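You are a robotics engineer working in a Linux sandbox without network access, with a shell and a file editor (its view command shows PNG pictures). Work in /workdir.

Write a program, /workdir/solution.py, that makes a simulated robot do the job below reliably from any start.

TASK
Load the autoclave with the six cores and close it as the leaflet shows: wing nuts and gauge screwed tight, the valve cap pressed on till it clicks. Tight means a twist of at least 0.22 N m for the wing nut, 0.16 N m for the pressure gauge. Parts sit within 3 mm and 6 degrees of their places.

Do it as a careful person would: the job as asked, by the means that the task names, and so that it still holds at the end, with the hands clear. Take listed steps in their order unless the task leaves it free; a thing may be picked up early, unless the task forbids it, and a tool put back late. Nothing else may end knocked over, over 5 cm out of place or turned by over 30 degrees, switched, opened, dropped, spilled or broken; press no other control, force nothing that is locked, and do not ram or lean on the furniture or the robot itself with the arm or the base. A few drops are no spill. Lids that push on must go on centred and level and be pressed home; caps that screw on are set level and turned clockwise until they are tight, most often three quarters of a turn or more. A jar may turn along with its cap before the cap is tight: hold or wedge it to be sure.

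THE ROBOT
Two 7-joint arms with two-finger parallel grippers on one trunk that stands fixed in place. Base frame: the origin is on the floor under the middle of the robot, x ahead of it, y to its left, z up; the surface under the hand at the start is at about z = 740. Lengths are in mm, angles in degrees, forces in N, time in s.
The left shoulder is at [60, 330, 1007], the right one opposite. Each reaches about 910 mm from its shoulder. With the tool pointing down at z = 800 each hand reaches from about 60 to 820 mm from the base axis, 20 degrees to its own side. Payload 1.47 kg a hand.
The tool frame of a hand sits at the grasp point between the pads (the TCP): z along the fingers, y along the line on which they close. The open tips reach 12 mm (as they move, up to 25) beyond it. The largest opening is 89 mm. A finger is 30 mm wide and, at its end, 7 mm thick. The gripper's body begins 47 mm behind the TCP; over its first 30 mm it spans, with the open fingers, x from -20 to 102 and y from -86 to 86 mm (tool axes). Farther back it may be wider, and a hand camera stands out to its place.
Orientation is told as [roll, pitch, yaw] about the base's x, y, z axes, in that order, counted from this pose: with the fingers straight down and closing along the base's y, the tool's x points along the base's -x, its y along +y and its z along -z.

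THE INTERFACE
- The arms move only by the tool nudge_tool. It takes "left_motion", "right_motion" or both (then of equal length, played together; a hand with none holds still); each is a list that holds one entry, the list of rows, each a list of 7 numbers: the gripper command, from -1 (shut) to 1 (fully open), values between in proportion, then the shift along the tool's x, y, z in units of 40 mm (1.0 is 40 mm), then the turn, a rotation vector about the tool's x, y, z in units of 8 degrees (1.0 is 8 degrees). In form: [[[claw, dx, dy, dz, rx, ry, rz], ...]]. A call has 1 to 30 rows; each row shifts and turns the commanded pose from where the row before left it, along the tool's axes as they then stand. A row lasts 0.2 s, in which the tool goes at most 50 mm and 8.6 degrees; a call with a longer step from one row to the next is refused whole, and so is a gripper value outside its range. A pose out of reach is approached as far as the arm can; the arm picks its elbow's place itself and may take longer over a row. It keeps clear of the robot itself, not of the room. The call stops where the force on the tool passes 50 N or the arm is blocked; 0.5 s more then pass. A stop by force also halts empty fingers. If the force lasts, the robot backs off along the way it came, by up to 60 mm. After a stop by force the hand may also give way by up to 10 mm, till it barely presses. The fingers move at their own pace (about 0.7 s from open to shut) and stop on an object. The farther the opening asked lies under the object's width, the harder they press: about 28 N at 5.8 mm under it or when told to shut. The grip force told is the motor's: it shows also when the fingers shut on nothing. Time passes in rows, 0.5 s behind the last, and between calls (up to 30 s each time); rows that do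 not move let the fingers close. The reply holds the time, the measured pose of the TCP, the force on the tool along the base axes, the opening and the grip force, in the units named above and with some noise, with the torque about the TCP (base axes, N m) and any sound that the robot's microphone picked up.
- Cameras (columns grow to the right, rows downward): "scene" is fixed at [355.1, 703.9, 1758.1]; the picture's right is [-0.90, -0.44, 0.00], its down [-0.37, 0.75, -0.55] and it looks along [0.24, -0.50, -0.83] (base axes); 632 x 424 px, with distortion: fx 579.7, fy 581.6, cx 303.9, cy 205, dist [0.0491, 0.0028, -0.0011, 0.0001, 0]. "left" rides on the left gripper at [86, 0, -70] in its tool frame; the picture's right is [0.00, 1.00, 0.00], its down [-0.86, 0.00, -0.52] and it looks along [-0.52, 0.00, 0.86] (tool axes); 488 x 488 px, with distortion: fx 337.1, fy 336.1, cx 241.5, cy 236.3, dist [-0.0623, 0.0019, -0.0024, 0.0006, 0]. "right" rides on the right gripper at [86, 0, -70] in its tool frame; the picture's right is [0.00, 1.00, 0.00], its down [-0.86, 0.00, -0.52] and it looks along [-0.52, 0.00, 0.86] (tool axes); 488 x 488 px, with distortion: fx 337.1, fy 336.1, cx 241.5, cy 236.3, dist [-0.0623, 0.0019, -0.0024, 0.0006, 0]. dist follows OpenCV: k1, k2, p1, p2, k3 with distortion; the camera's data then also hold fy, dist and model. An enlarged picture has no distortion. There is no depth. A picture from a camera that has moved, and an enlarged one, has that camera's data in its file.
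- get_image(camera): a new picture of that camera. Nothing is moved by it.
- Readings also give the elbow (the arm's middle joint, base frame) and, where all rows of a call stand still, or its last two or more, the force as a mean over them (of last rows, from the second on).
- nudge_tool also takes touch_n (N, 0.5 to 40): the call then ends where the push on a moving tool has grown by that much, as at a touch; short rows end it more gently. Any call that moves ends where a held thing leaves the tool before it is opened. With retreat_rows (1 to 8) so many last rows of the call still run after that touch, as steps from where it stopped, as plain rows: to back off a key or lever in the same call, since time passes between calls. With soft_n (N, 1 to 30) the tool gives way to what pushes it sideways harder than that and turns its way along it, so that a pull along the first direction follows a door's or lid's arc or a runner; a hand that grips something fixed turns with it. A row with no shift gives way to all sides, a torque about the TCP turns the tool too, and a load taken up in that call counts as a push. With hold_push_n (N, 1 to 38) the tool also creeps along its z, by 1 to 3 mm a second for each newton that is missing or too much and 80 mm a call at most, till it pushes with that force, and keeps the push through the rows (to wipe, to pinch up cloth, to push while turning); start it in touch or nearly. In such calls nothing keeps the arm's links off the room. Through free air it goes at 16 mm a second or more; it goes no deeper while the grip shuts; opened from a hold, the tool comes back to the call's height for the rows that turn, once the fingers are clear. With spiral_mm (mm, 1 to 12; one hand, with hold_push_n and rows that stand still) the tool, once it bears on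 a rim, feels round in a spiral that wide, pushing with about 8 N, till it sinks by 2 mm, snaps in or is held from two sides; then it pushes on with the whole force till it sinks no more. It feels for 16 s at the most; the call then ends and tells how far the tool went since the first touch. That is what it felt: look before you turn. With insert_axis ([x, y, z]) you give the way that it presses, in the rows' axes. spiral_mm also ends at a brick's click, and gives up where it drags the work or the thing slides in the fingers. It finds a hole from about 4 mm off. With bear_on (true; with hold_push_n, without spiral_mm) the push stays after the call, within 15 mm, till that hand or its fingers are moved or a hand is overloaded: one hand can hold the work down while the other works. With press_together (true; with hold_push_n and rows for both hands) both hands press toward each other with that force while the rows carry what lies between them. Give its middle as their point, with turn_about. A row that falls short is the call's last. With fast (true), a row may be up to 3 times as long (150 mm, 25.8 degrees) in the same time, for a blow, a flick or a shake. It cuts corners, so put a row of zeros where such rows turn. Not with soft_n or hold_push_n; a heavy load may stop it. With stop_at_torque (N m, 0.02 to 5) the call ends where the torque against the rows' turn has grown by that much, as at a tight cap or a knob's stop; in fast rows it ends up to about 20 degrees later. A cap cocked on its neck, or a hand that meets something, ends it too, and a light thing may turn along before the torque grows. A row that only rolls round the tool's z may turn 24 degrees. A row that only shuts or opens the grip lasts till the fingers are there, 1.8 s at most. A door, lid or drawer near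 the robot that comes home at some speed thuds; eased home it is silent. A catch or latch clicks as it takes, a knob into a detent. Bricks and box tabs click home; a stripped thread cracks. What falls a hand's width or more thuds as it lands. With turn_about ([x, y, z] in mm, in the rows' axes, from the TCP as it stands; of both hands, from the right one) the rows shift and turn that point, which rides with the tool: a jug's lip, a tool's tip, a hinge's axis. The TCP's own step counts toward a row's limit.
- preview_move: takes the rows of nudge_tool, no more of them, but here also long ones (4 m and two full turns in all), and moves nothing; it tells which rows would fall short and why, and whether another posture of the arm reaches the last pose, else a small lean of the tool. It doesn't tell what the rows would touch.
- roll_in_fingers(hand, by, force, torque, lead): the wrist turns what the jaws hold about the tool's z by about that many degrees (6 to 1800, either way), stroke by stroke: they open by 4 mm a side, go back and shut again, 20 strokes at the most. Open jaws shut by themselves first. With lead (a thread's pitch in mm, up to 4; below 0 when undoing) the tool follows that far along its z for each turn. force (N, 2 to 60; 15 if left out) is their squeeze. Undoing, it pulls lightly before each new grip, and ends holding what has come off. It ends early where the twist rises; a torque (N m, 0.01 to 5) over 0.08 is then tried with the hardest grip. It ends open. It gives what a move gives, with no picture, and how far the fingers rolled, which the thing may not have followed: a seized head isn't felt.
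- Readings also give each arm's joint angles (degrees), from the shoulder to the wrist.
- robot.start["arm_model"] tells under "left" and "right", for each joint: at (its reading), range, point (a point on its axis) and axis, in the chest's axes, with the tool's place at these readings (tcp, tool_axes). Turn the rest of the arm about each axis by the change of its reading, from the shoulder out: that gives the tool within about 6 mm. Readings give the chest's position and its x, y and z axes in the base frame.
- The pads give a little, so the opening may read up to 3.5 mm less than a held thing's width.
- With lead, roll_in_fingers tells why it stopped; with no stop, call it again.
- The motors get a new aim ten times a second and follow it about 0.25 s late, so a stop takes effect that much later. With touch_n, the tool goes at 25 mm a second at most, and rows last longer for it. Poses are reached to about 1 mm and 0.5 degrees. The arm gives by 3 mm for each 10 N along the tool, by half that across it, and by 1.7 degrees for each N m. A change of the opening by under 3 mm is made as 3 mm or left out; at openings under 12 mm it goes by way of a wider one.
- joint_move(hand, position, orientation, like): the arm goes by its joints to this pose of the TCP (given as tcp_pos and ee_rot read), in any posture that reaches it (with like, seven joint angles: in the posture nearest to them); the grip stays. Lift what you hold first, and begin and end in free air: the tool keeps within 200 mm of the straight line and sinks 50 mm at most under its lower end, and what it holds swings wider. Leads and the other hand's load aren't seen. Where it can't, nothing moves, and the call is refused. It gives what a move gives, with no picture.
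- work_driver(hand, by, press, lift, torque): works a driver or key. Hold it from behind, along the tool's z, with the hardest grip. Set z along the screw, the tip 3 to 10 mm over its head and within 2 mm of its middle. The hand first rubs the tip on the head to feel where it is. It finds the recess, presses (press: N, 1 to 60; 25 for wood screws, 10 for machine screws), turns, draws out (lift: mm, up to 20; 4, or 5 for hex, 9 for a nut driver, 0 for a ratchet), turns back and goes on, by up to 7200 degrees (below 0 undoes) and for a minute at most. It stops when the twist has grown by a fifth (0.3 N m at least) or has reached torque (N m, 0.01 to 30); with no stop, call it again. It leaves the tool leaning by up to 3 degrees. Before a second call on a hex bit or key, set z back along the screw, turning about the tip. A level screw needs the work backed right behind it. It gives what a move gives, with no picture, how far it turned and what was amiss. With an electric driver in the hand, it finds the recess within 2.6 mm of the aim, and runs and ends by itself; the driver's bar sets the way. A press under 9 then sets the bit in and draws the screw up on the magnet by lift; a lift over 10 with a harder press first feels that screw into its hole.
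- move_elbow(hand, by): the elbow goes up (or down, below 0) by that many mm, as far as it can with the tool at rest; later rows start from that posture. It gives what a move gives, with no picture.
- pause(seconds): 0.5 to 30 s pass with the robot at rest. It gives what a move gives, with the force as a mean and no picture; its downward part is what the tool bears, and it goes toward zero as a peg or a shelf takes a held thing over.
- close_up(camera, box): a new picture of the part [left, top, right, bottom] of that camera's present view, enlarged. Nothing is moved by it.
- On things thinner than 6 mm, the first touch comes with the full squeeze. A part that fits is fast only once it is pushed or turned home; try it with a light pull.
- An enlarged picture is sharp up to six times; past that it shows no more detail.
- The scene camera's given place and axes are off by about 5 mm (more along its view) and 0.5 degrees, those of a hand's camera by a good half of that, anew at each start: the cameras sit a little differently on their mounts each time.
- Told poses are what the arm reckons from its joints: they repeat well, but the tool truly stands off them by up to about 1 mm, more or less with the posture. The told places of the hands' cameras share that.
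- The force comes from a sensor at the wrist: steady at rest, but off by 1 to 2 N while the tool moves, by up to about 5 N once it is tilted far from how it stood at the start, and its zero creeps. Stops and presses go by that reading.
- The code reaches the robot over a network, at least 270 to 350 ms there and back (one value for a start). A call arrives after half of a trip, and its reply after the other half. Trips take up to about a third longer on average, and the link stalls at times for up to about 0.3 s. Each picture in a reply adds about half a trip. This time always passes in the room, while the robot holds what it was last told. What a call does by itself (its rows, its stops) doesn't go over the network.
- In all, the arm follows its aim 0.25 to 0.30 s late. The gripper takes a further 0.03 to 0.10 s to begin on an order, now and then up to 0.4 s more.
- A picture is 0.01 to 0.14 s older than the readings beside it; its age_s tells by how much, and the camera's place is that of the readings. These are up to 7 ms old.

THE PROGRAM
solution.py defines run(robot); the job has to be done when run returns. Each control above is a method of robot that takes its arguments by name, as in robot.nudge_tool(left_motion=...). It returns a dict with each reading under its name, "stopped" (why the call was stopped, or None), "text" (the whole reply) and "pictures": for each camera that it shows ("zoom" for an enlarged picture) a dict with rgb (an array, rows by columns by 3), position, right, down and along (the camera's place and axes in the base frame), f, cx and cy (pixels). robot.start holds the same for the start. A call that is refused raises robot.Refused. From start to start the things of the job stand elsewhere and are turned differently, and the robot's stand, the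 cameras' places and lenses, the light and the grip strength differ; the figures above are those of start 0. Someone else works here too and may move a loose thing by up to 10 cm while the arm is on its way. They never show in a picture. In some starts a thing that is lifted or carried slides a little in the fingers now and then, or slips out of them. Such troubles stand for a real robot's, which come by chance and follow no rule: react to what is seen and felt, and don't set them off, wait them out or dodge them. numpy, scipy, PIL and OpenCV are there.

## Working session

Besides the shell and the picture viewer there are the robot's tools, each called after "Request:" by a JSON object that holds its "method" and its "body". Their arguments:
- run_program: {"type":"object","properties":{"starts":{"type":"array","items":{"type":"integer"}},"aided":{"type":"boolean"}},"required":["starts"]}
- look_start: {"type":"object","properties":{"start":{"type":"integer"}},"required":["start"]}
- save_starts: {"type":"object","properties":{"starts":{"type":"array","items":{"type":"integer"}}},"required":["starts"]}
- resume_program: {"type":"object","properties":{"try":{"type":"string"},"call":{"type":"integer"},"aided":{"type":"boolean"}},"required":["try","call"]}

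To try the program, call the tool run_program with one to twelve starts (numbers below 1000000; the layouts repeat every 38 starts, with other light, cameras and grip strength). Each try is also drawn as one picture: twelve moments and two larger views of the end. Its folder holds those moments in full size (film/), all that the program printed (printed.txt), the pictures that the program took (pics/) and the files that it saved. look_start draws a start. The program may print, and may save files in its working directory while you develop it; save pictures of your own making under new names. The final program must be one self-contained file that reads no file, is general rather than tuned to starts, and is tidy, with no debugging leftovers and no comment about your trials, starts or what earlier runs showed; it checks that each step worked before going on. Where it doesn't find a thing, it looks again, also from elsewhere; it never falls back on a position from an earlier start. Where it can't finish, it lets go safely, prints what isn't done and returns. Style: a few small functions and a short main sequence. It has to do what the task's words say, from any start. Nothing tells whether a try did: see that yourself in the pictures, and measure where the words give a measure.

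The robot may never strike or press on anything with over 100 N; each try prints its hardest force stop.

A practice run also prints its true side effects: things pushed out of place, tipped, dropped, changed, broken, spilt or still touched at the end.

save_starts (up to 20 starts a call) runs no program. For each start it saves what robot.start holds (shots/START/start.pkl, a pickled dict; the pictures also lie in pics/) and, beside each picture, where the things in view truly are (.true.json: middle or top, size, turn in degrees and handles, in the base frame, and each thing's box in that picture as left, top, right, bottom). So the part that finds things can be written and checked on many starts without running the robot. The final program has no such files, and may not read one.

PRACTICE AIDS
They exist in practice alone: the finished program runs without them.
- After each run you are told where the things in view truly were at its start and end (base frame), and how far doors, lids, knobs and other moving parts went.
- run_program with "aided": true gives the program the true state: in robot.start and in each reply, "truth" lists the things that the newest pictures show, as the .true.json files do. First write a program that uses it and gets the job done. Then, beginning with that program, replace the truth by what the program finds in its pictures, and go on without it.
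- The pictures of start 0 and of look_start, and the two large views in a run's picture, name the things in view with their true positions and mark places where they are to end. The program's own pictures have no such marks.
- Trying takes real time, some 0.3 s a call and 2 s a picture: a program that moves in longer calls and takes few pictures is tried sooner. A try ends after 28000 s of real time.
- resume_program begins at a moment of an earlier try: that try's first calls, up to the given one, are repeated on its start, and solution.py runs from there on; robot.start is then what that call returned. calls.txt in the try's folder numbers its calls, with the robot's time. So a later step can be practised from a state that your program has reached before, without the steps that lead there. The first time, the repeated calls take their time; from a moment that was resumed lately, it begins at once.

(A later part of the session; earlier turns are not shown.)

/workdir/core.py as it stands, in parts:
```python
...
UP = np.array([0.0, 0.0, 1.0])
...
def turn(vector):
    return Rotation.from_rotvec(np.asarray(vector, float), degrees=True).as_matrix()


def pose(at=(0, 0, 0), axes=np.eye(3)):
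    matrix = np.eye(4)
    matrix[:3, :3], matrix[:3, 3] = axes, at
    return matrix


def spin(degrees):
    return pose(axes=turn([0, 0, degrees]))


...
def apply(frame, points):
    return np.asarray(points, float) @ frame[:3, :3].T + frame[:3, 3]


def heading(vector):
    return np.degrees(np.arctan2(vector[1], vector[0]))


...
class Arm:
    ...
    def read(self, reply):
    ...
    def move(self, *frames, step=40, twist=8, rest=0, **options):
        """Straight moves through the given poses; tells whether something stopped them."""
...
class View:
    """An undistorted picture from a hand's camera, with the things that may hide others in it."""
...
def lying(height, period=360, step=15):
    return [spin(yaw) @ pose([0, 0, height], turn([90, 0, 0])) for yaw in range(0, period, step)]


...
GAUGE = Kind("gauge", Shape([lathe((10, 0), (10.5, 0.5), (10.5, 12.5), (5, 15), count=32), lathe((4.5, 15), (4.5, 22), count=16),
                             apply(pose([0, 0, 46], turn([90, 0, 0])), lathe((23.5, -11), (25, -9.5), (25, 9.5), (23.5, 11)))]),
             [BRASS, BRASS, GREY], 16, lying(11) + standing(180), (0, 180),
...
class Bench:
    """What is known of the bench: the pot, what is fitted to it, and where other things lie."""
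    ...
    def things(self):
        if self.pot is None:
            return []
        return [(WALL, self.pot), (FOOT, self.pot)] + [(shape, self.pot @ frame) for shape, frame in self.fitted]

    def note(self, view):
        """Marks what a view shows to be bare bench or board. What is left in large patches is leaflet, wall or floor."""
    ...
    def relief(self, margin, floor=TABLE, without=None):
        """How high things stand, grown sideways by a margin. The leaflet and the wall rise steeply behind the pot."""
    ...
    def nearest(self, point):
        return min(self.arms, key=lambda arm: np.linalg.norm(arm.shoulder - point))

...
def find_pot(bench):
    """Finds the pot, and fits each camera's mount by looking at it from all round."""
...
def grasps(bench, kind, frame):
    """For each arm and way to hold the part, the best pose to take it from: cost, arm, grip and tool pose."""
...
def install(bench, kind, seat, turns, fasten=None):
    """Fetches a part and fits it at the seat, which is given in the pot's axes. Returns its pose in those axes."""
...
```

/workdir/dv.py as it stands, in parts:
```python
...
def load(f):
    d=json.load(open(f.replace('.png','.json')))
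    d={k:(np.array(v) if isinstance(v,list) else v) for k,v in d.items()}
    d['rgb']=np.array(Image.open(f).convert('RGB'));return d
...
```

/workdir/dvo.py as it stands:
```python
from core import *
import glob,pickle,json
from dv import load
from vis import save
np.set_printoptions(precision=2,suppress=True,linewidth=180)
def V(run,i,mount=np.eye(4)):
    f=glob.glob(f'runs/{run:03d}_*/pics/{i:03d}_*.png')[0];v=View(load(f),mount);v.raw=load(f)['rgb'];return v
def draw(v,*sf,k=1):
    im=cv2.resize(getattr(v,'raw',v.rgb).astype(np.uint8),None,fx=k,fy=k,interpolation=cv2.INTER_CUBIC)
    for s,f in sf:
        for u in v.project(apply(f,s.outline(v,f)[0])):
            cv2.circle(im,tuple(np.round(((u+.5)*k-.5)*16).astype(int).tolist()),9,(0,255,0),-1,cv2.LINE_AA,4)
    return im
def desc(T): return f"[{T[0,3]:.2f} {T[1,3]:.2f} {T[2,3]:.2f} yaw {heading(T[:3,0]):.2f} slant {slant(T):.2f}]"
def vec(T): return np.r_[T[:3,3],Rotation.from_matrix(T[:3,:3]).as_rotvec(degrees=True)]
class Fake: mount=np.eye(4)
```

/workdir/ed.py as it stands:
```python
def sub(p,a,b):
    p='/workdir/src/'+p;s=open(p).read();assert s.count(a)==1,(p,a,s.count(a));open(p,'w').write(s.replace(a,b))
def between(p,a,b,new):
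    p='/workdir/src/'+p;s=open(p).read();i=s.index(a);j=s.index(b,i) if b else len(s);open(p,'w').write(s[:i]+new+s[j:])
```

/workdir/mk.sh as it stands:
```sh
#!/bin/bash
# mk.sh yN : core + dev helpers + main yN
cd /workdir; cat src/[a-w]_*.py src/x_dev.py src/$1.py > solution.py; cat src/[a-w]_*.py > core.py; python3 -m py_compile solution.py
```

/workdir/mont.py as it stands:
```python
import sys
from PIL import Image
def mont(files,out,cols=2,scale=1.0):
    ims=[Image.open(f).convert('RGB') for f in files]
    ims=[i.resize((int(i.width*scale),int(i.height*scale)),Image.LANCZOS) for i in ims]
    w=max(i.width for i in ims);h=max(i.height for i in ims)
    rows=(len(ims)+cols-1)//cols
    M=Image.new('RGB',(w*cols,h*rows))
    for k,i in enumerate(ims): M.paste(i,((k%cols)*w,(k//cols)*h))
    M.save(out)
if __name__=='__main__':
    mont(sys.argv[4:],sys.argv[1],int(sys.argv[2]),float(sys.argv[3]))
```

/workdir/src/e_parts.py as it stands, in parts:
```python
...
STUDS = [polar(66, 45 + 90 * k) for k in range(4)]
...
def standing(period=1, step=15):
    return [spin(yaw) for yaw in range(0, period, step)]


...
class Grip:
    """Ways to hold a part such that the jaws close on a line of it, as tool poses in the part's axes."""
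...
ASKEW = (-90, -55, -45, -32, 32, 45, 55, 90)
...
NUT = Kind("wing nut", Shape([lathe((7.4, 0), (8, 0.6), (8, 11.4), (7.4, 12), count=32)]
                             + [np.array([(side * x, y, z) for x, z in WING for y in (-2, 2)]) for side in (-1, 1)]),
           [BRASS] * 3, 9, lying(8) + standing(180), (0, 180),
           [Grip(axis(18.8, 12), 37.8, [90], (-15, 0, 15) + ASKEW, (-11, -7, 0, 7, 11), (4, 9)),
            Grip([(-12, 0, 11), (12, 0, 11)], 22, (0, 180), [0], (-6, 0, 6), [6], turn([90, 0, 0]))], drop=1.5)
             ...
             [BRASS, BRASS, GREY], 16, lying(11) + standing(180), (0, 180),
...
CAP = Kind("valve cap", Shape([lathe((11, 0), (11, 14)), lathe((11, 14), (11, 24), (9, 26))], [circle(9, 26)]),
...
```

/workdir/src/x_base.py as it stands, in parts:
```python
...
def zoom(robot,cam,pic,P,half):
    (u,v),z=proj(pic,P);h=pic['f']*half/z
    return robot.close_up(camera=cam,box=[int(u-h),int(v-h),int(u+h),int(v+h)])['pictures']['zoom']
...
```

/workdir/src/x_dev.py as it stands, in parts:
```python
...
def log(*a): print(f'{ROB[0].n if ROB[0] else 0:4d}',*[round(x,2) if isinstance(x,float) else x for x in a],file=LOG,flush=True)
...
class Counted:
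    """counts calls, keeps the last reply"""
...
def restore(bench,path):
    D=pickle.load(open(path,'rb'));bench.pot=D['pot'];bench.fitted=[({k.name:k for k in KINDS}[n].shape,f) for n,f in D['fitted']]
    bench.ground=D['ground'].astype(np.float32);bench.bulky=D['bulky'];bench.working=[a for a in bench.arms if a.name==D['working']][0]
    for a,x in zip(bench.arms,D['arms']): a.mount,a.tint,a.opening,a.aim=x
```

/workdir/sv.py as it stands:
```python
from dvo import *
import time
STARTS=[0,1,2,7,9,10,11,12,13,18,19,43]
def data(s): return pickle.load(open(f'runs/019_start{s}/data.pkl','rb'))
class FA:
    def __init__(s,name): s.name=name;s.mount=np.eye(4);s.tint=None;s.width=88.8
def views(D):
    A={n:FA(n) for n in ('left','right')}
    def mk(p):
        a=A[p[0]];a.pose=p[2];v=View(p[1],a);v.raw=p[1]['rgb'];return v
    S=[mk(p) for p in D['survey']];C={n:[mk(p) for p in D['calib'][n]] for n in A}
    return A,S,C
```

```bash
cd /workdir; cat > lg.sh <<'E'
#!/bin/bash
# lg.sh run [grep -v pattern] : compact log
sed -e 's/clock: //' -e 's/stopped in row [0-9]* ([a-z]* hand): //' -e 's/; the commanded pose is now the measured one//' -e 's/the torque grew by the amount asked/TORQUE/' /workdir/runs/$1/log.txt | grep -v -E "${2:-^$}" | cut -c1-${3:-220}
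E
chmod +x lg.sh; ./lg.sh 028_start0 'stroke [0-9]{2,3} |stroke 1[0-7]'
```

```text
  36 inspect wing nut [382.42  57.1  748.  ] score 0.81 [381.4 45.1 748.0 sl90.0@90 hx180.0]
  39   fit [379.7 45.1 748.0 sl90.1@85 hx174.7] 0.91
  39 plan wing nut right cost 1.21 of 85 direct tool [381.4 63.1 769.4 sl144.9@-95 hx84.7] in part [-0.0 21.5 18.0 sl125.0@-90 hx-90.0]
  44   hover [380.7 45.0 747.9 sl89.5@85 hx174.5] 0.79
  44     off [ 0.21 -0.16 -0.11]
  47     miss [-0.31  0.18 -0.57]
  48   shut right [382.1 63.3 769.1 sl144.8@-96 hx84.8] err [-0.31  0.28 -0.37] w 38.0 F [-0.74 -0.61  0.24] T [ 0.09 -0.06  0.05] 570.3
  52   in hand [-2.8 0.5 27.8 sl125.1@-0 hx-89.9] -> [-2.0 -0.2 26.5 sl125.5@-0 hx-90.1] 0.96
  53   pot [547.9 60.0 840.5 sl0.2@-32 hx0.1] 0.94
  53     off [ 0.17  1.19 -0.29]
  55     miss [-0.39  0.62  3.41]
  55   set: rise -3.0 gap 0.4 part [500.9 13.8 867.4 sl0.4@4 hx60.0] goal [501.4 13.3 867.0 sl0.2@-32 hx60.1] right [483.3 23.9 884.5 sl125.8@-30 hx-29.8] err [0. 0. 0.] w 38.0 F [-0.8 -0.1  0.4] T [-0.02 -0.08  0.06] 58
  63   pot [548.2 60.1 840.5 sl0.2@-34 hx0.1] 0.93
  63   check wing nut [501.1 13.3 867.2 sl0.7@-54 hx60.0] goal [501.7 13.2 867.1 sl0.2@-34 hx60.1] 0.88
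  64     off [1.1  0.51 0.49]
  66     miss [-0.7  -0.39 -0.57]
  98   stroke 1912 right [501.9 12.9 900.7 sl179.8@-116 hx-52.2] err [ 0.8  -0.39 -0.56] w 4.4 F [0.9 1.3 0.5] T [ 0.18 -0.09  0.04] 694.6
 101   stroke 2092 right [501.3 13.4 899.4 sl179.8@-142 hx-52.1] err [ 0.2   0.11 -1.23] w 4.4 F [1.8 1.6 0.2] T [ 0.11 -0.24  0.04] 703.4
 104   stroke 2272 right [501.9 13.4 899.4 sl179.9@81 hx-8.9] err [0. 0. 0.] w 4.4 F [-0.7 -0.4  0.7] T [ 0.05 -0.13 -0.02] 712.9 TORQUE
 105     twist 0.32 [ 0.08 -0.18  0.07] 4.4
 106     twist 0.32 [ 0.05 -0.18  0.06] 4.4
 107     twist 0.32 [ 0.05 -0.15  0.07] 4.4
 108     twist 0.32 [ 0.1  -0.16  0.08] 4.4
 109     twist 0.32 [ 0.04 -0.15  0.09] 4.4
 110     twist 0.32 [ 0.1  -0.12  0.05] 4.4
 111     twist 0.32 [ 0.1  -0.13  0.09] 4.4
 112     twist 0.32 [ 0.03 -0.12  0.09] 4.4
 113     twist 0.32 [ 0.11 -0.11  0.08] 4.4
 114     twist 0.32 [ 0.06 -0.18  0.06] 4.4
 115     twist 0.32 [ 0.02 -0.22  0.08] 4.4
 116     twist 0.32 [ 0.11 -0.18  0.1 ] 4.4
 117     twist 0.32 [ 0.03 -0.12  0.1 ] 4.4
 118     twist 0.32 [ 0.02 -0.18  0.1 ] 4.4
 119     twist 0.32 [ 0.07 -0.18  0.1 ] 4.4
 120     twist 0.32 [ 0.07 -0.16  0.09] 4.4
 121     twist 0.32 [-0.01 -0.1   0.1 ] 4.4
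 122     twist 0.32 [ 0.04 -0.21  0.1 ] 4.4
 123     twist 0.32 [ 0.04 -0.18  0.1 ] 4.4
 124     twist 0.32 [ 0.06 -0.15  0.1 ] 4.4
 125     twist 0.32 [ 0.07 -0.16  0.08] 4.4
 126     twist 0.32 [ 0.11 -0.19  0.11] 4.4
 129   stroke 2452 right [501.1 13.6 900.2 sl179.7@-0 hx134.8] err [0. 0. 0.] w 4.4 F [-1.7 -0.1  1.4] T [ 0.03 -0.19 -0.04] 750.0 TORQUE
 130     twist 0.32 [ 0.1  -0.16  0.1 ] 4.4
 131     twist 0.32 [ 0.1  -0.18  0.11] 4.4
 132     twist 0.32 [ 0.11 -0.21  0.11] 4.4
 133     twist 0.32 [ 0.06 -0.15  0.12] 4.4
 134     twist 0.32 [ 0.11 -0.16  0.13] 4.4
 135     twist 0.32 [ 0.03 -0.11  0.14] 4.4
 136     twist 0.32 [ 0.08 -0.21  0.13] 4.4
 137     twist 0.32 [ 0.04 -0.21  0.15] 4.4
 138     twist 0.32 [ 0.04 -0.13  0.15] 4.4
 139     twist 0.32 [ 0.05 -0.14  0.15] 4.4
 140     twist 0.32 [-0.01 -0.11  0.17] 4.4
 141     twist 0.32 [ 0.04 -0.23  0.13] 4.4
 142     twist 0.32 [ 0.12 -0.08  0.16] 4.4
 143     twist 0.32 [ 0.08 -0.19  0.17] 4.4
 144     twist 0.32 [ 0.09 -0.1   0.18] 4.4
 145     twist 0.32 [ 0.09 -0.14  0.17] 4.4
 146     twist 0.32 [ 0.09 -0.13  0.17] 4.4
 147     twist 0.32 [ 0.08 -0.17  0.22] 4.4
 148     twist 0.32 [ 0.08 -0.2   0.18] 4.4
 149     twist 0.32 [-0.02 -0.21  0.19] 4.4
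 150     twist 0.32 [ 0.08 -0.16  0.2 ] 4.4
 151     twist 0.32 [ 0.01 -0.23  0.22] 4.4
 154   stroke 2452 right [501.2 13.7 899.8 sl179.8@-15 hx101.5] err [0. 0. 0.] w 4.4 F [-1.5 -0.9  0.3] T [ 0.09 -0.19 -0.09] 785.9 TORQUE
 155     twist 0.33 [ 0.12 -0.19  0.15] 4.4
 156     twist 0.33 [ 0.13 -0.18  0.17] 4.4
 157     twist 0.33 [ 0.09 -0.16  0.22] 4.4
 158     twist 0.33 [ 0.03 -0.12  0.24] 4.4
 159     twist 0.33 [ 0.06 -0.23  0.25] 4.4
 160     twist 0.33 [ 0.04 -0.15  0.26] 4.8
 161     twist 0.33 [ 0.08 -0.2   0.27] 4.8
 162     twist 0.33 [ 0.03 -0.18  0.29] 4.8
 163     twist 0.33 [ 0.04 -0.17  0.28] 4.8
 164     twist 0.33 [ 0.04 -0.17  0.27] 4.8
 165     twist 0.33 [-0.01 -0.18  0.1 ] 4.4
 166     twist 0.33 [ 0.09 -0.2   0.1 ] 4.4
 167     twist 0.33 [ 0.07 -0.22  0.17] 4.4
 168     twist 0.33 [ 0.1  -0.26  0.12] 4.4
 169     twist 0.33 [ 0.12 -0.23  0.24] 4.4
 170     twist 0.33 [ 0.09 -0.19  0.23] 4.4
 171     twist 0.33 [ 0.07 -0.21  0.29] 4.8
 172     twist 0.33 [ 0.04 -0.23  0.25] 4.4
 173     twist 0.33 [ 0.03 -0.2   0.33] 4.8
 173   tight after 2327.04 [501.1 13.3 859.6 sl0.0@0 hx73.0]
 177 inspect wing nut [ 506.42 -378.9   748.  ] score 0.83 [510.9 -368.4 748.0 sl90.0@-120 hx-30.0]
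 180   fit [510.6 -368.5 748.1 sl89.8@-120 hx-29.7] 0.87
 180 plan wing nut right cost 1.2 of 47 direct tool [500.2 -386.6 769.4 sl145.2@60 hx-119.7] in part [0.0 21.3 20.9 sl125.0@-90 hx-90.0]
 183   hover [511.0 -368.8 748.1 sl89.3@-120 hx-29.9] 0.81
 183     off [ 2.39 -0.36 -0.22]
 186     miss [ 0.22 -0.14  0.73]
 187   shut right [500.8 -387.0 770.3 sl144.9@60 hx-119.8] err [ 0.12 -0.14  0.73] w 38.0 F [-0.96 -0.88  0.17] T [ 0.12 -0.09 -0.02] 841.8
 191   in hand [-4.4 0.2 30.1 sl125.3@-0 hx-90.0] -> [-4.6 0.0 29.2 sl125.3@-0 hx-90.3] 0.93
 192   pot [547.8 59.8 840.5 sl0.2@-34 hx0.1] 1.0
 192     off [ 0.54 -0.01  1.29]
 194     miss [-0.63  0.59  3.58]
 194   set: rise -3.0 gap 0.6 part [594.0 13.8 867.3 sl0.3@-55 hx60.1] goal [594.7 13.2 866.8 sl0.2@-34 hx60.1] right [575.8 24.4 888.0 sl125.6@-30 hx-30.7] err [0. 0. 0.] w 38.0 F [-1.3 -0.5  0.8] T [-0.02 -0.06  0.11] 
 202   pot [548.0 59.7 839.9 sl0.2@-30 hx0.2] 0.95
 202   check wing nut [594.3 12.9 866.3 sl0.4@-75 hx60.4] goal [594.9 13.1 866.2 sl0.2@-30 hx60.2] 0.94
 203     off [-0.44 -0.51  0.13]
 205     miss [ 0.66  0.19 -0.83]
 237   stroke 1918 right [594.7 13.4 900.3 sl179.9@145 hx-34.6] err [0. 0. 0.] w 4.4 F [-2.1 -0.2  0.6] T [ 0.01 -0.29 -0.03] 973.4 TORQUE
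 238     twist 0.32 [ 0.06 -0.15  0.07] 4.4
 239     twist 0.32 [ 0.02 -0.24  0.07] 4.4
 240     twist 0.32 [ 0.02 -0.23  0.09] 4.4
 241     twist 0.32 [ 0.   -0.21  0.08] 4.4
 242     twist 0.32 [ 0.03 -0.19  0.07] 4.4
 243     twist 0.32 [ 0.02 -0.23  0.07] 4.4
 244     twist 0.32 [ 0.03 -0.21  0.08] 4.4
 245     twist 0.32 [ 0.   -0.17  0.07] 4.4
 246     twist 0.32 [ 0.03 -0.2   0.08] 4.4
 247     twist 0.32 [ 0.05 -0.25  0.07] 4.4
 248     twist 0.32 [ 0.04 -0.25  0.07] 4.4
 249     twist 0.32 [-0.03 -0.23  0.08] 4.4
 250     twist 0.32 [-0.05 -0.16  0.09] 4.4
 251     twist 0.32 [ 0.02 -0.17  0.07] 4.4
 252     twist 0.32 [ 0.01 -0.23  0.07] 4.4
 253     twist 0.32 [ 0.02 -0.24  0.08] 4.4
 254     twist 0.32 [ 0.06 -0.21  0.09] 4.4
 255     twist 0.32 [ 0.04 -0.2   0.09] 4.4
 256     twist 0.32 [-0.02 -0.23  0.08] 4.4
 257     twist 0.32 [-0.01 -0.22  0.07] 4.4
 258     twist 0.32 [-0.01 -0.25  0.08] 4.4
 259     twist 0.32 [ 0.   -0.22  0.08] 4.4
 262   stroke 2098 right [594.8 12.8 899.3 sl179.9@-69 hx110.6] err [0. 0. 0.] w 4.4 F [-1.3  0.3  0.6] T [-0.02 -0.24 -0.04] 1010.6 TORQUE
 263     twist 0.32 [ 0.03 -0.21  0.09] 4.4
 264     twist 0.32 [-0.04 -0.23  0.08] 4.4
 265     twist 0.32 [ 0.03 -0.24  0.08] 4.4
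 266     twist 0.32 [ 0.08 -0.24  0.1 ] 4.4
 267     twist 0.32 [ 0.09 -0.17  0.09] 4.4
 268     twist 0.32 [ 0.03 -0.19  0.07] 4.4
 269     twist 0.32 [-0.01 -0.23  0.08] 4.4
 270     twist 0.32 [ 0.06 -0.21  0.09] 4.4
 271     twist 0.32 [ 0.   -0.22  0.08] 4.4
 272     twist 0.32 [-0.01 -0.21  0.08] 4.4
 273     twist 0.32 [ 0.02 -0.21  0.07] 4.4
 274     twist 0.32 [ 0.06 -0.24  0.09] 4.4
 275     twist 0.32 [ 0.01 -0.22  0.08] 4.4
 276     twist 0.32 [ 0.04 -0.23  0.09] 4.4
 277     twist 0.32 [ 0.04 -0.2   0.08] 4.4
 278     twist 0.32 [ 0.03 -0.16  0.08] 4.4
 279     twist 0.32 [ 0.05 -0.19  0.1 ] 4.4
 280     twist 0.32 [ 0.09 -0.26  0.1 ] 4.4
 281     twist 0.32 [ 0.05 -0.23  0.1 ] 4.4
 282     twist 0.32 [ 0.06 -0.17  0.08] 4.4
 283     twist 0.32 [ 0.01 -0.2   0.11] 4.4
 284     twist 0.32 [-0.01 -0.21  0.09] 4.4
 287   stroke 2098 right [594.6 12.9 899.1 sl179.9@-132 hx47.5] err [0. 0. 0.] w 4.4 F [-2.1 -0.1  0.2] T [-0.02 -0.2  -0.07] 1047.3 TORQUE
 288     twist 0.32 [ 0.05 -0.17  0.05] 4.4
 289     twist 0.32 [ 0.03 -0.18  0.03] 4.4
 290     twist 0.32 [-0.01 -0.2   0.05] 4.4
 291     twist 0.32 [ 0.03 -0.19  0.05] 4.4
 292     twist 0.32 [ 0.07 -0.17  0.03] 4.4
 293     twist 0.32 [ 0.06 -0.16  0.03] 4.4
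 294     twist 0.32 [ 0.11 -0.21  0.01] 4.4
 295     twist 0.32 [ 0.03 -0.13  0.07] 4.4
 296     twist 0.32 [ 0.09 -0.25  0.07] 4.4
 297     twist 0.32 [ 0.05 -0.19  0.07] 4.4
 298     twist 0.32 [ 0.03 -0.26  0.07] 4.4
 299     twist 0.32 [ 0.08 -0.23  0.1 ] 4.4
 300     twist 0.32 [ 0.07 -0.21  0.11] 4.4
 301     twist 0.32 [ 0.05 -0.17  0.09] 4.4
 302     twist 0.32 [ 0.02 -0.1   0.14] 4.4
 303     twist 0.32 [ 0.09 -0.16  0.12] 4.4
 304     twist 0.32 [ 0.03 -0.18  0.16] 4.4
 305     twist 0.32 [ 0.05 -0.2   0.13] 4.4
 306     twist 0.32 [ 0.06 -0.24  0.15] 4.4
 307     twist 0.32 [ 0.04 -0.18  0.14] 4.4
 308     twist 0.32 [ 0.06 -0.18  0.14] 4.4
 309     twist 0.32 [ 0.09 -0.25  0.15] 4.4
 312   stroke 2098 right [594.7 13.0 898.9 sl179.7@173 hx11.9] err [0. 0. 0.] w 4.4 F [-1.5 -0.2  0.7] T [ 0.04 -0.22  0.  ] 1083.3 TORQUE
 313     twist 0.31 [ 0.06 -0.19  0.14] 4.4
 314     twist 0.31 [ 0.05 -0.27  0.14] 4.4
 315     twist 0.31 [ 0.07 -0.19  0.15] 4.4
 316     twist 0.31 [ 0.1  -0.21  0.15] 4.4
 317     twist 0.31 [ 0.09 -0.19  0.14] 4.4
 318     twist 0.31 [ 0.01 -0.25  0.15] 4.4
 319     twist 0.31 [ 0.08 -0.24  0.15] 4.4
 320     twist 0.31 [ 0.1  -0.21  0.16] 4.4
 321     twist 0.31 [ 0.06 -0.19  0.15] 4.4
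 322     twist 0.31 [ 0.07 -0.13  0.2 ] 4.4
 323     twist 0.31 [ 0.12 -0.17  0.16] 4.4
 324     twist 0.31 [ 0.05 -0.16  0.16] 4.4
 325     twist 0.31 [ 0.06 -0.19  0.17] 4.4
 326     twist 0.31 [ 0.07 -0.25  0.18] 4.4
 327     twist 0.31 [ 0.12 -0.21  0.15] 4.4
 328     twist 0.31 [ 0.08 -0.19  0.16] 4.4
 329     twist 0.31 [ 0.05 -0.19  0.17] 4.4
 330     twist 0.31 [ 0.05 -0.14  0.19] 4.4
 331     twist 0.31 [ 0.05 -0.17  0.18] 4.4
 332     twist 0.31 [ 0.07 -0.19  0.18] 4.4
 333     twist 0.31 [ 0.13 -0.15  0.2 ] 4.4
 334     twist 0.31 [ 0.11 -0.19  0.19] 4.4
 337   stroke 2278 right [594.7 13.0 899.0 sl179.9@68 hx158.2] err [0. 0. 0.] w 4.4 F [-0.5  0.5  0.7] T [ 0.11 -0.11 -0.11] 1120.4 TORQUE
 338     twist 0.31 [ 0.02 -0.22  0.2 ] 4.4
 339     twist 0.31 [ 0.01 -0.16  0.19] 4.4
 340     twist 0.31 [ 0.08 -0.19  0.2 ] 4.4
 341     twist 0.31 [ 0.11 -0.16  0.23] 4.4
 342     twist 0.31 [ 0.05 -0.18  0.17] 4.4
 343     twist 0.31 [ 0.09 -0.15  0.19] 4.4
 344     twist 0.31 [ 0.11 -0.15  0.2 ] 4.4
 345     twist 0.31 [ 0.04 -0.21  0.2 ] 4.4
 346     twist 0.31 [ 0.04 -0.12  0.18] 4.4
 347     twist 0.31 [ 0.02 -0.22  0.19] 4.4
 348     twist 0.31 [ 0.03 -0.2   0.21] 4.4
 349     twist 0.31 [ 0.11 -0.09  0.19] 4.4
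 350     twist 0.31 [ 0.03 -0.24  0.2 ] 4.4
 351     twist 0.31 [ 0.   -0.23  0.22] 4.4
 352     twist 0.31 [ 0.1  -0.2   0.02] 4.4
 353     twist 0.31 [ 0.13 -0.2   0.06] 4.4
 354     twist 0.31 [ 0.02 -0.2   0.14] 4.4
 355     twist 0.31 [ 0.08 -0.19  0.06] 4.4
 356     twist 0.31 [ 0.   -0.24  0.05] 4.4
 357     twist 0.31 [0.14 0.02 0.03] 4.4
 358     twist 0.31 [ 0.08 -0.18  0.22] 4.4
 359     twist 0.31 [ 0.11 -0.12  0.02] 4.4
 362   stroke 2278 right [594.8 13.0 898.8 sl179.8@123 hx123.3] err [0. 0. 0.] w 4.4 F [-1.   0.2  0.8] T [-0.01 -0.17 -0.15] 1156.3 TORQUE
 363     twist 0.31 [ 0.08 -0.16  0.05] 4.4
 364     twist 0.31 [ 0.27 -0.03  0.06] 4.4
 365     twist 0.31 [-0.14 -0.25  0.15] 4.4
 366     twist 0.31 [ 0.05 -0.15  0.15] 4.4
 367     twist 0.31 [ 0.11 -0.14  0.14] 4.4
 368     twist 0.31 [ 0.14 -0.15  0.15] 4.4
 369     twist 0.31 [ 0.09 -0.1   0.07] 4.4
 370     twist 0.31 [ 0.15 -0.02 -0.04] 4.4
 371     twist 0.31 [ 0.07 -0.14  0.16] 4.4
 372     twist 0.31 [ 0.05 -0.25  0.16] 4.4
 373     twist 0.31 [ 0.04 -0.12  0.18] 4.4
 374     twist 0.31 [ 0.03 -0.14  0.2 ] 4.4
 375     twist 0.31 [ 0.11 -0.17  0.17] 4.4
 376     twist 0.31 [ 0.05 -0.14  0.16] 4.4
 377     twist 0.31 [ 0.04 -0.14  0.14] 4.4
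 378     twist 0.31 [ 0.07 -0.09  0.02] 4.4
 379     twist 0.31 [ 0.15 -0.09 -0.04] 4.4
 380     twist 0.31 [ 0.   -0.19  0.13] 4.4
 381     twist 0.31 [ 0.09 -0.17  0.15] 4.4
 382     twist 0.31 [ 0.05 -0.12  0.13] 4.4
 383     twist 0.31 [ 0.04 -0.1   0.19] 4.4
 384     twist 0.31 [ 0.04 -0.11  0.06] 4.4
 387   stroke 2278 right [595.0 12.8 898.7 sl179.9@-90 hx89.7] err [0. 0. 0.] w 4.4 F [-0.6  0.2  1.2] T [ 0.05 -0.14 -0.15] 1192.2 TORQUE
 388     twist 0.32 [ 0.12 -0.13  0.19] 4.4
 389     twist 0.32 [-0.02 -0.15  0.21] 4.4
 390     twist 0.32 [ 0.04 -0.15  0.23] 4.4
 391     twist 0.32 [ 0.22 -0.14  0.13] 4.4
 392     twist 0.32 [ 0.15 -0.14  0.13] 4.4
 393     twist 0.32 [ 0.22 -0.13  0.15] 4.4
 394     twist 0.32 [ 0.09 -0.08  0.18] 4.4
 395     twist 0.32 [ 0.07 -0.11  0.24] 4.4
 396     twist 0.32 [ 0.09 -0.14  0.18] 4.4
 397     twist 0.32 [ 0.02 -0.13  0.21] 4.4
 398     twist 0.32 [ 0.01 -0.1   0.23] 4.4
 399     twist 0.32 [ 0.07 -0.07  0.23] 4.4
 400     twist 0.32 [ 0.09 -0.11  0.24] 4.8
 401     twist 0.32 [-0.05 -0.06  0.26] 4.8
 402     twist 0.32 [ 0.08 -0.08  0.25] 4.8
 403     twist 0.32 [ 0.03 -0.09  0.23] 4.8
 404     twist 0.32 [ 0.12 -0.11  0.24] 4.8
 405     twist 0.32 [ 0.15 -0.1   0.26] 4.8
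 406     twist 0.32 [ 0.11 -0.12  0.29] 4.8
 407     twist 0.32 [ 0.33 -0.18  0.21] 4.8
 408     twist 0.32 [ 0.21 -0.15  0.42] 4.8
 408   tight after 2162.16 [594.3 12.9 858.7 sl0.0@0 hx58.2]
 412 inspect gauge [ 610.42 -100.9   751.  ] score 0.82 [616.6 -67.6 751.0 sl90.0@-105 hx-15.0]
 415   fit [614.2 -66.6 751.2 sl89.8@-100 hx-10.3] 0.85
 415 TROUBLE the gauge lies where no hand can take it
 422 inspect gauge [ 629.9 -118.1  856.2] score 0.79 [616.1 -66.8 751.0 sl90.0@-105 hx-15.0]
 425   fit [613.9 -66.4 751.2 sl89.8@-100 hx-10.1] 0.85
 425 TROUBLE the gauge lies where no hand can take it
 432 inspect gauge [ 629.5 -117.7  856.6] score 0.79 [616.7 -67.4 751.0 sl90.0@-105 hx-15.0]
 435   fit [614.1 -66.5 751.1 sl89.8@-100 hx-10.4] 0.87
 435 TROUBLE the gauge lies where no hand can take it
 442 inspect gauge [ 630.7 -118.1  857. ] score 0.78 [615.9 -66.8 751.0 sl90.0@-105 hx-15.0]
 445   fit [613.8 -66.4 751.2 sl89.8@-100 hx-10.1] 0.85
 445 TROUBLE the gauge lies where no hand can take it
```

```bash
cd /workdir && ls runs/028_start0/*.pkl; ls runs/028_start0/pics | grep png | tail -9 | tr '\n' ' '; cat > t4.py <<'E'
from sv import *
import core
core.log=print;core.desc=desc
class Rb: start=pickle.load(open('shots/0/start.pkl','rb'));Refused=Exception
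exec(open('src/x_dev.py').read().split('def restore')[1].join(['def restore','']))
b=Bench(Rb);restore(b,'runs/028_start0/bench408.pkl')
f=sorted(glob.glob('runs/028_start0/pics/*zoom.png'))[-2]
a=b.arms[1];a.pose=pose([0,0,3000]);v=View(load(f),a,b.things());b.note(v)
fr=pose([614.2,-66.6,740])@spin(-10.3)@lying(11)[0]
print(len(grasps(b,GAUGE,fr)))
rel=b.relief(2,without=(GAUGE.shape,fr))
x0,y0=450-150,-250+750
def im(m): return cv2.applyColorMap(np.uint8(np.clip((m[x0:x0+300,y0:y0+300]-740)*1.7,0,255)),cv2.COLORMAP_TURBO)
cv2.imwrite('v/a.png',cv2.resize(np.hstack([im(b.ground),im(rel),im(740+100*b.bulky)]),None,fx=1.1,fy=1.1))
E
rm -f v/a.png; python3 t4.py
```

```text
runs/028_start0/bench174.pkl
runs/028_start0/bench409.pkl
552_zoom.png 769_zoom.png 772_zoom.png 779_zoom.png 782_zoom.png 789_zoom.png 792_zoom.png 799_zoom.png 802_zoom.png Traceback (most recent call last):
  File "/workdir/t4.py", line 6, in <module>
    b=Bench(Rb);restore(b,'runs/028_start0/bench408.pkl')
                ~~~~~~~^^^^^^^^^^^^^^^^^^^^^^^^^^^^^^^^^^
  File "<string>", line 2, in restore
FileNotFoundError: [Errno 2] No such file or directory: 'runs/028_start0/bench408.pkl'
```

View /workdir/v/a.png

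```text
The path /workdir/v/a.png does not exist. Please provide a valid path.
```

```bash
cd /workdir && sed -i 's/bench408/bench409/' t4.py && python3 t4.py
```

```text
0
```

View /workdir/v/a.png

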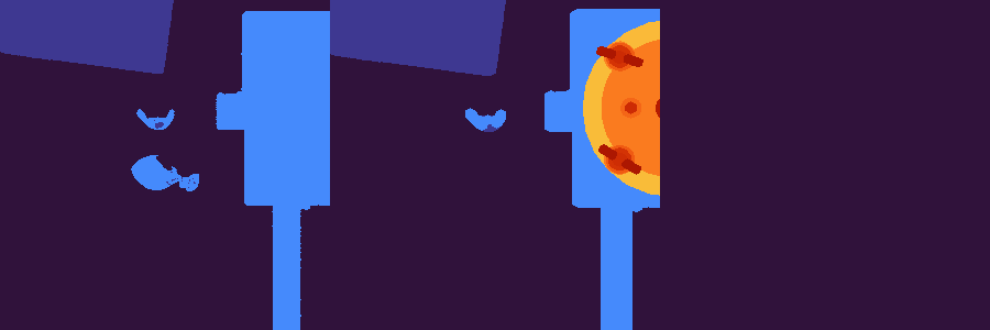

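```bash
cd /workdir
python3 - <<'E'
from ed import *
sub('e_parts.py','''             [Grip([(0, -9.5, 46), (0, 9.5, 46)], 50, [90], (-20, 0, 20) + ASKEW, (-6, 0, 6), [10])], drop=0.5)''',
'''             [Grip([(0, -9.5, 46), (0, 9.5, 46)], 50, [90], (-20, 0, 20) + ASKEW, (-6, 0, 6), [10], turn([0, roll, 0]))
              for roll in (0, -18, 18, -36, 36)], drop=0.5)''')
E
cat > src/y8.py <<'E'


def tighten(arm, torque):
    out=[]
    for k in range(12):
        arm.move(arm.aim @ spin(3), twist=3, rest=2);out.append(round(arm.torque[2],2))
        if arm.torque[2]>.5: break
    log('twist',heading(arm.pose[:3,0]),*out)
    return arm.torque[2]>.5
def run(robot):
    robot=Counted(robot);bench=Bench(robot);find_pot(bench)
    stud=max(STUDS,key=lambda s:np.linalg.norm(apply(bench.pot,s)-bench.nearest(apply(bench.pot,s)).shoulder))
    install(bench, NUT, pose(stud + 26.5 * UP), np.array(standing(360)), screw)
E
./mk.sh y8
```

```text
(no output)
```

Request:
{"method": "run_program", "body": {"starts": [1,11]}}

```text
start 1: the program ran to its end; ended at 356 s after 177 calls; force stops 0; side effects: none; picture: runs/029_start1/film.png
truly, at the start (base frame, mm): lower carrier middle [513.0, -72.0, 779.0], turned -64.0 degrees; core shelf middle [790.0, 388.0, 754.0], turned 73.0 degrees; concrete core middle [724.0, 297.0, 752.0], turned 102.0 degrees; concrete core middle [475.0, 164.0, 752.0], turned -15.0 degrees; concrete core middle [591.0, 285.0, 752.0], turned 55.0 degrees; concrete core middle [582.0, 144.0, 752.0], turned 179.0 degrees; concrete core middle [772.0, -18.0, 752.0], turned -72.0 degrees; concrete core middle [667.0, 85.0, 752.0], turned -161.0 degrees; red seal middle [747.0, 186.0, 744.0], turned 82.0 degrees;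 autoclave lid middle [810.0, -171.0, 760.0], turned -160.0 degrees; thick washer middle [467.0, -190.0, 757.0], turned -82.0 degrees; thick washer middle [474.0, -239.0, 757.0], turned -82.0 degrees; thick washer middle [481.0, -289.0, 757.0], turned -82.0 degrees; thick washer middle [488.0, -338.0, 757.0], turned -82.0 degrees; wing nut middle [501.0, 108.0, 748.0], turned 121.0 degrees; wing nut middle [595.0, -240.0, 748.0], turned -99.0 degrees
truly, at the end (base frame, mm): lower carrier middle [513.0, -72.0, 779.0], turned -64.0 degrees; core shelf middle [790.0, 388.0, 754.0], turned 73.0 degrees; concrete core middle [724.0, 297.0, 752.0], turned 102.0 degrees; concrete core middle [475.0, 164.0, 752.0], turned -15.0 degrees; concrete core middle [591.0, 285.0, 752.0], turned 55.0 degrees; concrete core middle [582.0, 144.0, 752.0], turned 179.0 degrees; concrete core middle [772.0, -18.0, 752.0], turned -72.0 degrees; concrete core middle [667.0, 85.0, 752.0], turned -161.0 degrees; red seal middle [747.0, 186.0, 744.0], turned 82.0 degrees; autoclave lid middle [810.0, -171.0, 760.0], turned -160.0 degrees; thick washer middle [467.0, -190.0, 757.0], turned -82.0 degrees; thick washer middle [474.0, -239.0, 757.0], turned -82.0 degrees; thick washer middle [481.0, -289.0, 757.0], turned -82.0 degrees; thick washer middle [488.0, -338.0, 757.0], turned -82.0 degrees; wing nut middle [501.0, 108.0, 748.0], turned 121.0 degrees; wing nut middle [595.0, -240.0, 748.0], turned -99.0 degrees

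start 11: the program crashed; ended at 194 s after 119 calls; force stops 0; side effects: none; picture: runs/029_start11/film.png
truly, at the start (base frame, mm): lower carrier middle [773.0, 127.0, 779.0], turned 45.0 degrees; core shelf middle [571.0, 102.0, 754.0], turned 72.0 degrees; concrete core middle [508.0, 9.0, 752.0], turned -20.0 degrees; concrete core middle [453.0, 188.0, 752.0], turned -66.0 degrees; concrete core middle [446.0, 22.0, 752.0], turned -115.0 degrees; concrete core middle [669.0, 117.0, 752.0], turned 1.0 degrees; concrete core middle [638.0, 256.0, 752.0], turned -144.0 degrees; concrete core middle [553.0, 285.0, 752.0], turned 139.0 degrees; red seal middle [767.0, 320.0, 744.0], turned -81.0 degrees; autoclave lid middle [836.0, -158.0, 760.0], turned -4.0 degrees; thick washer middle [500.0, -264.0, 757.0], turned -81.0 degrees; thick washer middle [508.0, -314.0, 757.0], turned -81.0 degrees; thick washer middle [516.0, -363.0, 757.0], turned -81.0 degrees; thick washer middle [524.0, -412.0, 757.0], turned -81.0 degrees; wing nut middle [715.0, -350.0, 748.0], turned 170.0 degrees; wing nut middle [425.0, -233.0, 748.0], turned 70.0 degrees
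truly, at the end (base frame, mm): lower carrier middle [773.0, 127.0, 779.0], turned 45.0 degrees; core shelf middle [571.0, 102.0, 754.0], turned 72.0 degrees; concrete core middle [508.0, 9.0, 752.0], turned -20.0 degrees; concrete core middle [453.0, 188.0, 752.0], turned -66.0 degrees; concrete core middle [446.0, 22.0, 752.0], turned -115.0 degrees; concrete core middle [669.0, 117.0, 752.0], turned 1.0 degrees; concrete core middle [638.0, 256.0, 752.0], turned -144.0 degrees; concrete core middle [553.0, 285.0, 752.0], turned 139.0 degrees; red seal middle [767.0, 320.0, 744.0], turned -81.0 degrees; autoclave lid middle [836.0, -158.0, 760.0], turned -4.0 degrees; thick washer middle [500.0, -264.0, 757.0], turned -81.0 degrees; thick washer middle [508.0, -314.0, 757.0], turned -81.0 degrees; thick washer middle [516.0, -363.0, 757.0], turned -81.0 degrees; thick washer middle [524.0, -412.0, 757.0], turned -81.0 degrees; wing nut middle [715.0, -350.0, 748.0], turned 170.0 degrees; wing nut middle [425.0, -233.0, 748.0], turned 70.0 degrees
Traceback (most recent call last):
  File "solution.py", line 1076, in install
    goal, seated = carry(bench, kind, find(bench, kind, near), bench.pot @ seat @ turns)
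                   ~~~~~^^^^^^^^^^^^^^^^^^^^^^^^^^^^^^^^^^^^^^^^^^^^^^^^^^^^^^^^^^^^^^^^
  File "solution.py", line 958, in carry
    arm, grip, held, goals = take(bench, kind, frame, seats)
                             ~~~~^^^^^^^^^^^^^^^^^^^^^^^^^^^
  File "solution.py", line 891, in take
    arm, grip, tool, part, goals = plan(bench, kind, frame, seats)
                                   ~~~~^^^^^^^^^^^^^^^^^^^^^^^^^^^
  File "solution.py", line 860, in plan
    raise Trouble(f"the {kind.name} lies where no hand can take it")
<run_path>.Trouble: the wing nut lies where no hand can take it

During handling of the above exception, another exception occurred:

Traceback (most recent call last):
  File "solution.py", line 1165, in run
    install(bench, NUT, pose(stud + 26.5 * UP), np.array(standing(360)), screw)
    ~~~~~~~^^^^^^^^^^^^^^^^^^^^^^^^^^^^^^^^^^^^^^^^^^^^^^^^^^^^^^^^^^^^^^^^^^^^
  File "solution.py", line 1090, in install
    if bench.doubt > 1: raise Lost(trouble)  #D
                        ^^^^^^^^^^^^^^^^^^^
<run_path>.Lost: the wing nut lies where no hand can take it
```

```bash
cd /workdir; ./lg.sh 029_start1 'stroke [0-9]{3} |stroke 1[0-5]' 200; ./lg.sh 029_start11 | head -14; ls -la --time-style=full-iso runs/029_start1/log.txt runs/029_start11/log.txt runs/029_start1/solution.py runs/029_start11/pics/000_left.png;  rm -f v/a.png; python3 mont.py v/a.png 2 0.8 $(ls runs/029_start11/*look* | head -2)
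```

```text
  32 pot 0.8 [647.6 -41.3 839.9 sl0.1@54 hx-0.1]
  50 calibrated right [647.6 -40.8 839.9 sl0.1@20 hx0.1] 0.88 [-0.9 2.2 -2.0 sl0.3@-64 hx0.0]
  69 calibrated left [647.2 -40.6 839.9 sl0.1@26 hx-0.2] 0.86 [0.2 3.9 5.8 sl0.3@-126 hx0.3]
  73 inspect wing nut [ 504.12 -424.87  748.  ] score 0.81 [494.2 -423.9 748.0 sl90.0@-0 hx90.0]
  76     level [493.4 -421.0 747.7 sl90.0@-8 hx82.4] 0.76 loose [0.67, 0.76, 0.76, 0.67, 0.66, 0.67, 0.66, 0.77, 0.66, 0.66, 0.65, 0.65, 0.65, 0.76, 0.66, 0.66, 0.65, 0.63]
  76   fit [493.4 -421.0 747.7 sl90.0@-8 hx82.4] 0.76
  76 plan wing nut right cost 1.27 of 25 direct tool [511.3 -423.4 769.4 sl145.0@172 hx-7.6] in part [0.0 21.7 18.0 sl125.0@-90 hx-90.0]
  79   hover [493.4 -421.7 747.8 sl89.6@-8 hx82.4] 0.82
  79     off [0.32 0.03 0.49]
  82     miss [-0.15 -0.47 -0.24]
  83   shut right [511.1 -424.6 769.5 sl145.2@173 hx-7.9] err [-0.15 -0.47 -0.04] w 38.0 F [-1.84 -0.33 -0.18] T [ 0.06 -0.21 -0.08] 133.6
  85    !! the held thing left the tool
  85 BLOCKED right [551.2 -383.2 863.6 sl157.9@178 hx-2.2] err [0. 0. 0.] w 0.0 F [-0.6 -0.2  0. ] T [ 0.03 -0.1  -0.04] 136.9 the held thing left the tool
  86 TROUBLE the hand's move was cut short
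  93 inspect wing nut [ 551.1 -383.   863.7] score 0.64 [608.7 -488.8 748.0 sl90.0@165 hx-105.0]
  96 inspect wing nut [ 598.1 -486.   748. ] score 0.79 [607.7 -488.8 748.0 sl90.0@165 hx-105.0]
  99     level [608.7 -486.6 747.5 sl89.9@170 hx-99.5] 0.77 loose [0.61, 0.79, 0.59, 0.57, 0.77, 0.57, 0.57, 0.78, 0.61, 0.6, 0.62, 0.37, 0.6, 0.77, 0.58, 0.6, 0.77, 0.55]
  99   fit [608.7 -486.6 747.5 sl89.9@170 hx-99.5] 0.77
  99 plan wing nut right cost 1.34 of 46 direct tool [582.9 -482.3 767.3 sl122.1@-10 hx-9.5] in part [0.0 -19.7 26.2 sl148.0@90 hx-90.0]
 102   hover [608.5 -487.2 747.5 sl89.8@170 hx-99.9] 0.73
 102     off [0.14 0.3  0.17]
 105     miss [ 0.06  0.3  -0.83]
 106   shut right [582.7 -482.6 766.7 sl122.0@-9 hx-9.2] err [-0.04  0.2  -0.63] w 38.0 F [ 1.35  1.81 -0.32] T [-0.21  0.1  -0.23] 177.4
 111   in hand [-2.3 0.2 32.4 sl148.1@-180 hx-89.8] -> [-3.0 0.0 34.0 sl146.5@-179 hx-87.2] 0.71
 112   pot [647.4 -40.4 840.4 sl0.1@39 hx-0.0] 0.9
 112     off [-0.13 -0.76  0.84]
 114     miss [-0.2  -0.43  7.51]
 114   set: rise -3.0 gap 4.5 part [694.0 6.0 871.4 sl0.2@155 hx-89.7] goal [694.1 6.3 866.8 sl0.1@39 hx-90.0] right [672.7 4.9 898.0 sl146.3@3 hx-176.3] err [0. 0. 0.] w 38.0 F [ 1.4  1.4 -0.3] T [-0
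 117   in hand [-3.0 0.0 34.0 sl146.5@-179 hx-87.2] -> [-2.8 0.1 34.3 sl144.8@180 hx-86.8] 0.64
 118   pot [647.3 -40.2 840.4 sl0.1@41 hx0.1] 0.9
 118     off [-0.1  0.6  0.2]
 120     miss [0.62 0.22 2.55]
 120   set: rise -3.0 gap -0.4 part [696.1 6.9 866.5 sl0.3@-176 hx-89.8] goal [694.0 6.5 866.7 sl0.1@41 hx-89.9] right [674.0 5.1 892.7 sl144.5@4 hx-175.9] err [0.62 0.22 2.55] w 38.0 F [2.2 1.2 4.2] 
 128   pot [647.7 -40.8 840.0 sl0.1@48 hx0.1] 0.89
 128   check wing nut [694.0 5.7 866.5 sl1.2@27 hx-85.7] goal [694.4 6.0 866.4 sl0.1@48 hx-89.9] 0.92
 130     off [-0.61 -0.61  0.02]
 132     miss [-0.31 -0.01 -0.89]
 134   stroke 31 left [693.8 7.0 906.3 sl178.4@-23 hx-117.0] err [ 0.39  0.99 -0.29] w 4.3 F [2.4 1.8 0.2] T [-0.05 -0.07  0.05] 231.6
 161   stroke 1651 left [695.1 8.6 901.2 sl178.6@-27 hx-117.2] err [ 1.69  2.59 -0.28] w 4.3 F [1.3 2.8 0. ] T [ 0.03 -0.05  0.03] 316.1
 164   stroke 1831 left [694.8 8.6 900.1 sl178.7@-23 hx-117.3] err [ 1.39  2.59 -0.75] w 4.3 F [ 1.6  2.7 -0.4] T [-0.08  0.05  0.04] 325.5
 167   stroke 2011 left [694.9 8.8 899.7 sl178.4@-24 hx-117.4] err [ 1.49  2.79 -0.53] w 4.3 F [ 2.3  2.4 -0.2] T [-0.01 -0.01  0.04] 334.4
 170   stroke 2191 left [694.1 8.6 899.1 sl178.7@-11 hx-72.2] err [0. 0. 0.] w 4.3 F [ 0.2  1.2 -0.2] T [ 0.05 -0.05 -0.2 ] 343.0 TORQUE
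 176 twist -88.5 0.23 0.26 0.27 0.29 0.29 0.58
 176   tight after 2164.45 [694.0 5.7 858.9 sl0.0@0 hx-90.2]
  32 pot 0.92 [648.7 -41.6 839.9 sl0.0@26 hx-0.4]
  50 calibrated right [648.0 -39.9 839.9 sl0.1@-98 hx-0.0] 0.87 [-1.0 0.0 -0.4 sl0.1@-116 hx-0.3]
  69 calibrated left [647.5 -40.5 839.9 sl0.1@-104 hx0.0] 0.89 [-0.8 0.7 -3.6 sl0.3@-38 hx0.1]
  73 inspect wing nut [ 824.32 -425.97  748.  ] score 0.82 [824.3 -436.9 748.0 sl90.0@90 hx180.0]
  76   fit [824.1 -436.4 748.7 sl90.1@91 hx-179.4] 0.85
  76 TROUBLE the wing nut lies where no hand can take it
  83 inspect wing nut [ 782.5 -467.8  876.4] score 0.73 [823.5 -435.8 748.0 sl90.0@90 hx180.0]
  86 inspect wing nut [ 823.5 -424.8  748. ] score 0.8 [824.5 -435.8 748.0 sl90.0@90 hx180.0]
  89   fit [824.2 -435.9 748.0 sl90.1@91 hx-179.4] 0.87
  89 TROUBLE the wing nut lies where no hand can take it
  96 inspect wing nut [ 782.9 -467.2  876.6] score 0.73 [823.9 -436.1 748.0 sl90.0@90 hx180.0]
  99 inspect wing nut [ 823.9 -425.2  748. ] score 0.81 [823.9 -436.1 748.0 sl90.0@90 hx180.0]
 102   fit [824.3 -436.2 748.4 sl90.1@91 hx-179.3] 0.87
 102 TROUBLE the wing nut lies where no hand can take it
-rw-r--r-- 1 agent agent   5419 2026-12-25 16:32:43.794600689 +0000 runs/029_start1/log.txt
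-rw-r--r-- 1 agent agent  59729 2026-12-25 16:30:30.984592076 +0000 runs/029_start1/solution.py
-rw-r--r-- 1 agent agent   1362 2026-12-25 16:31:36.173765762 +0000 runs/029_start11/log.txt
-rw-r--r-- 1 agent agent 305929 1970-01-01 00:00:00.000000000 +0000 runs/029_start11/pics/000_left.png
```

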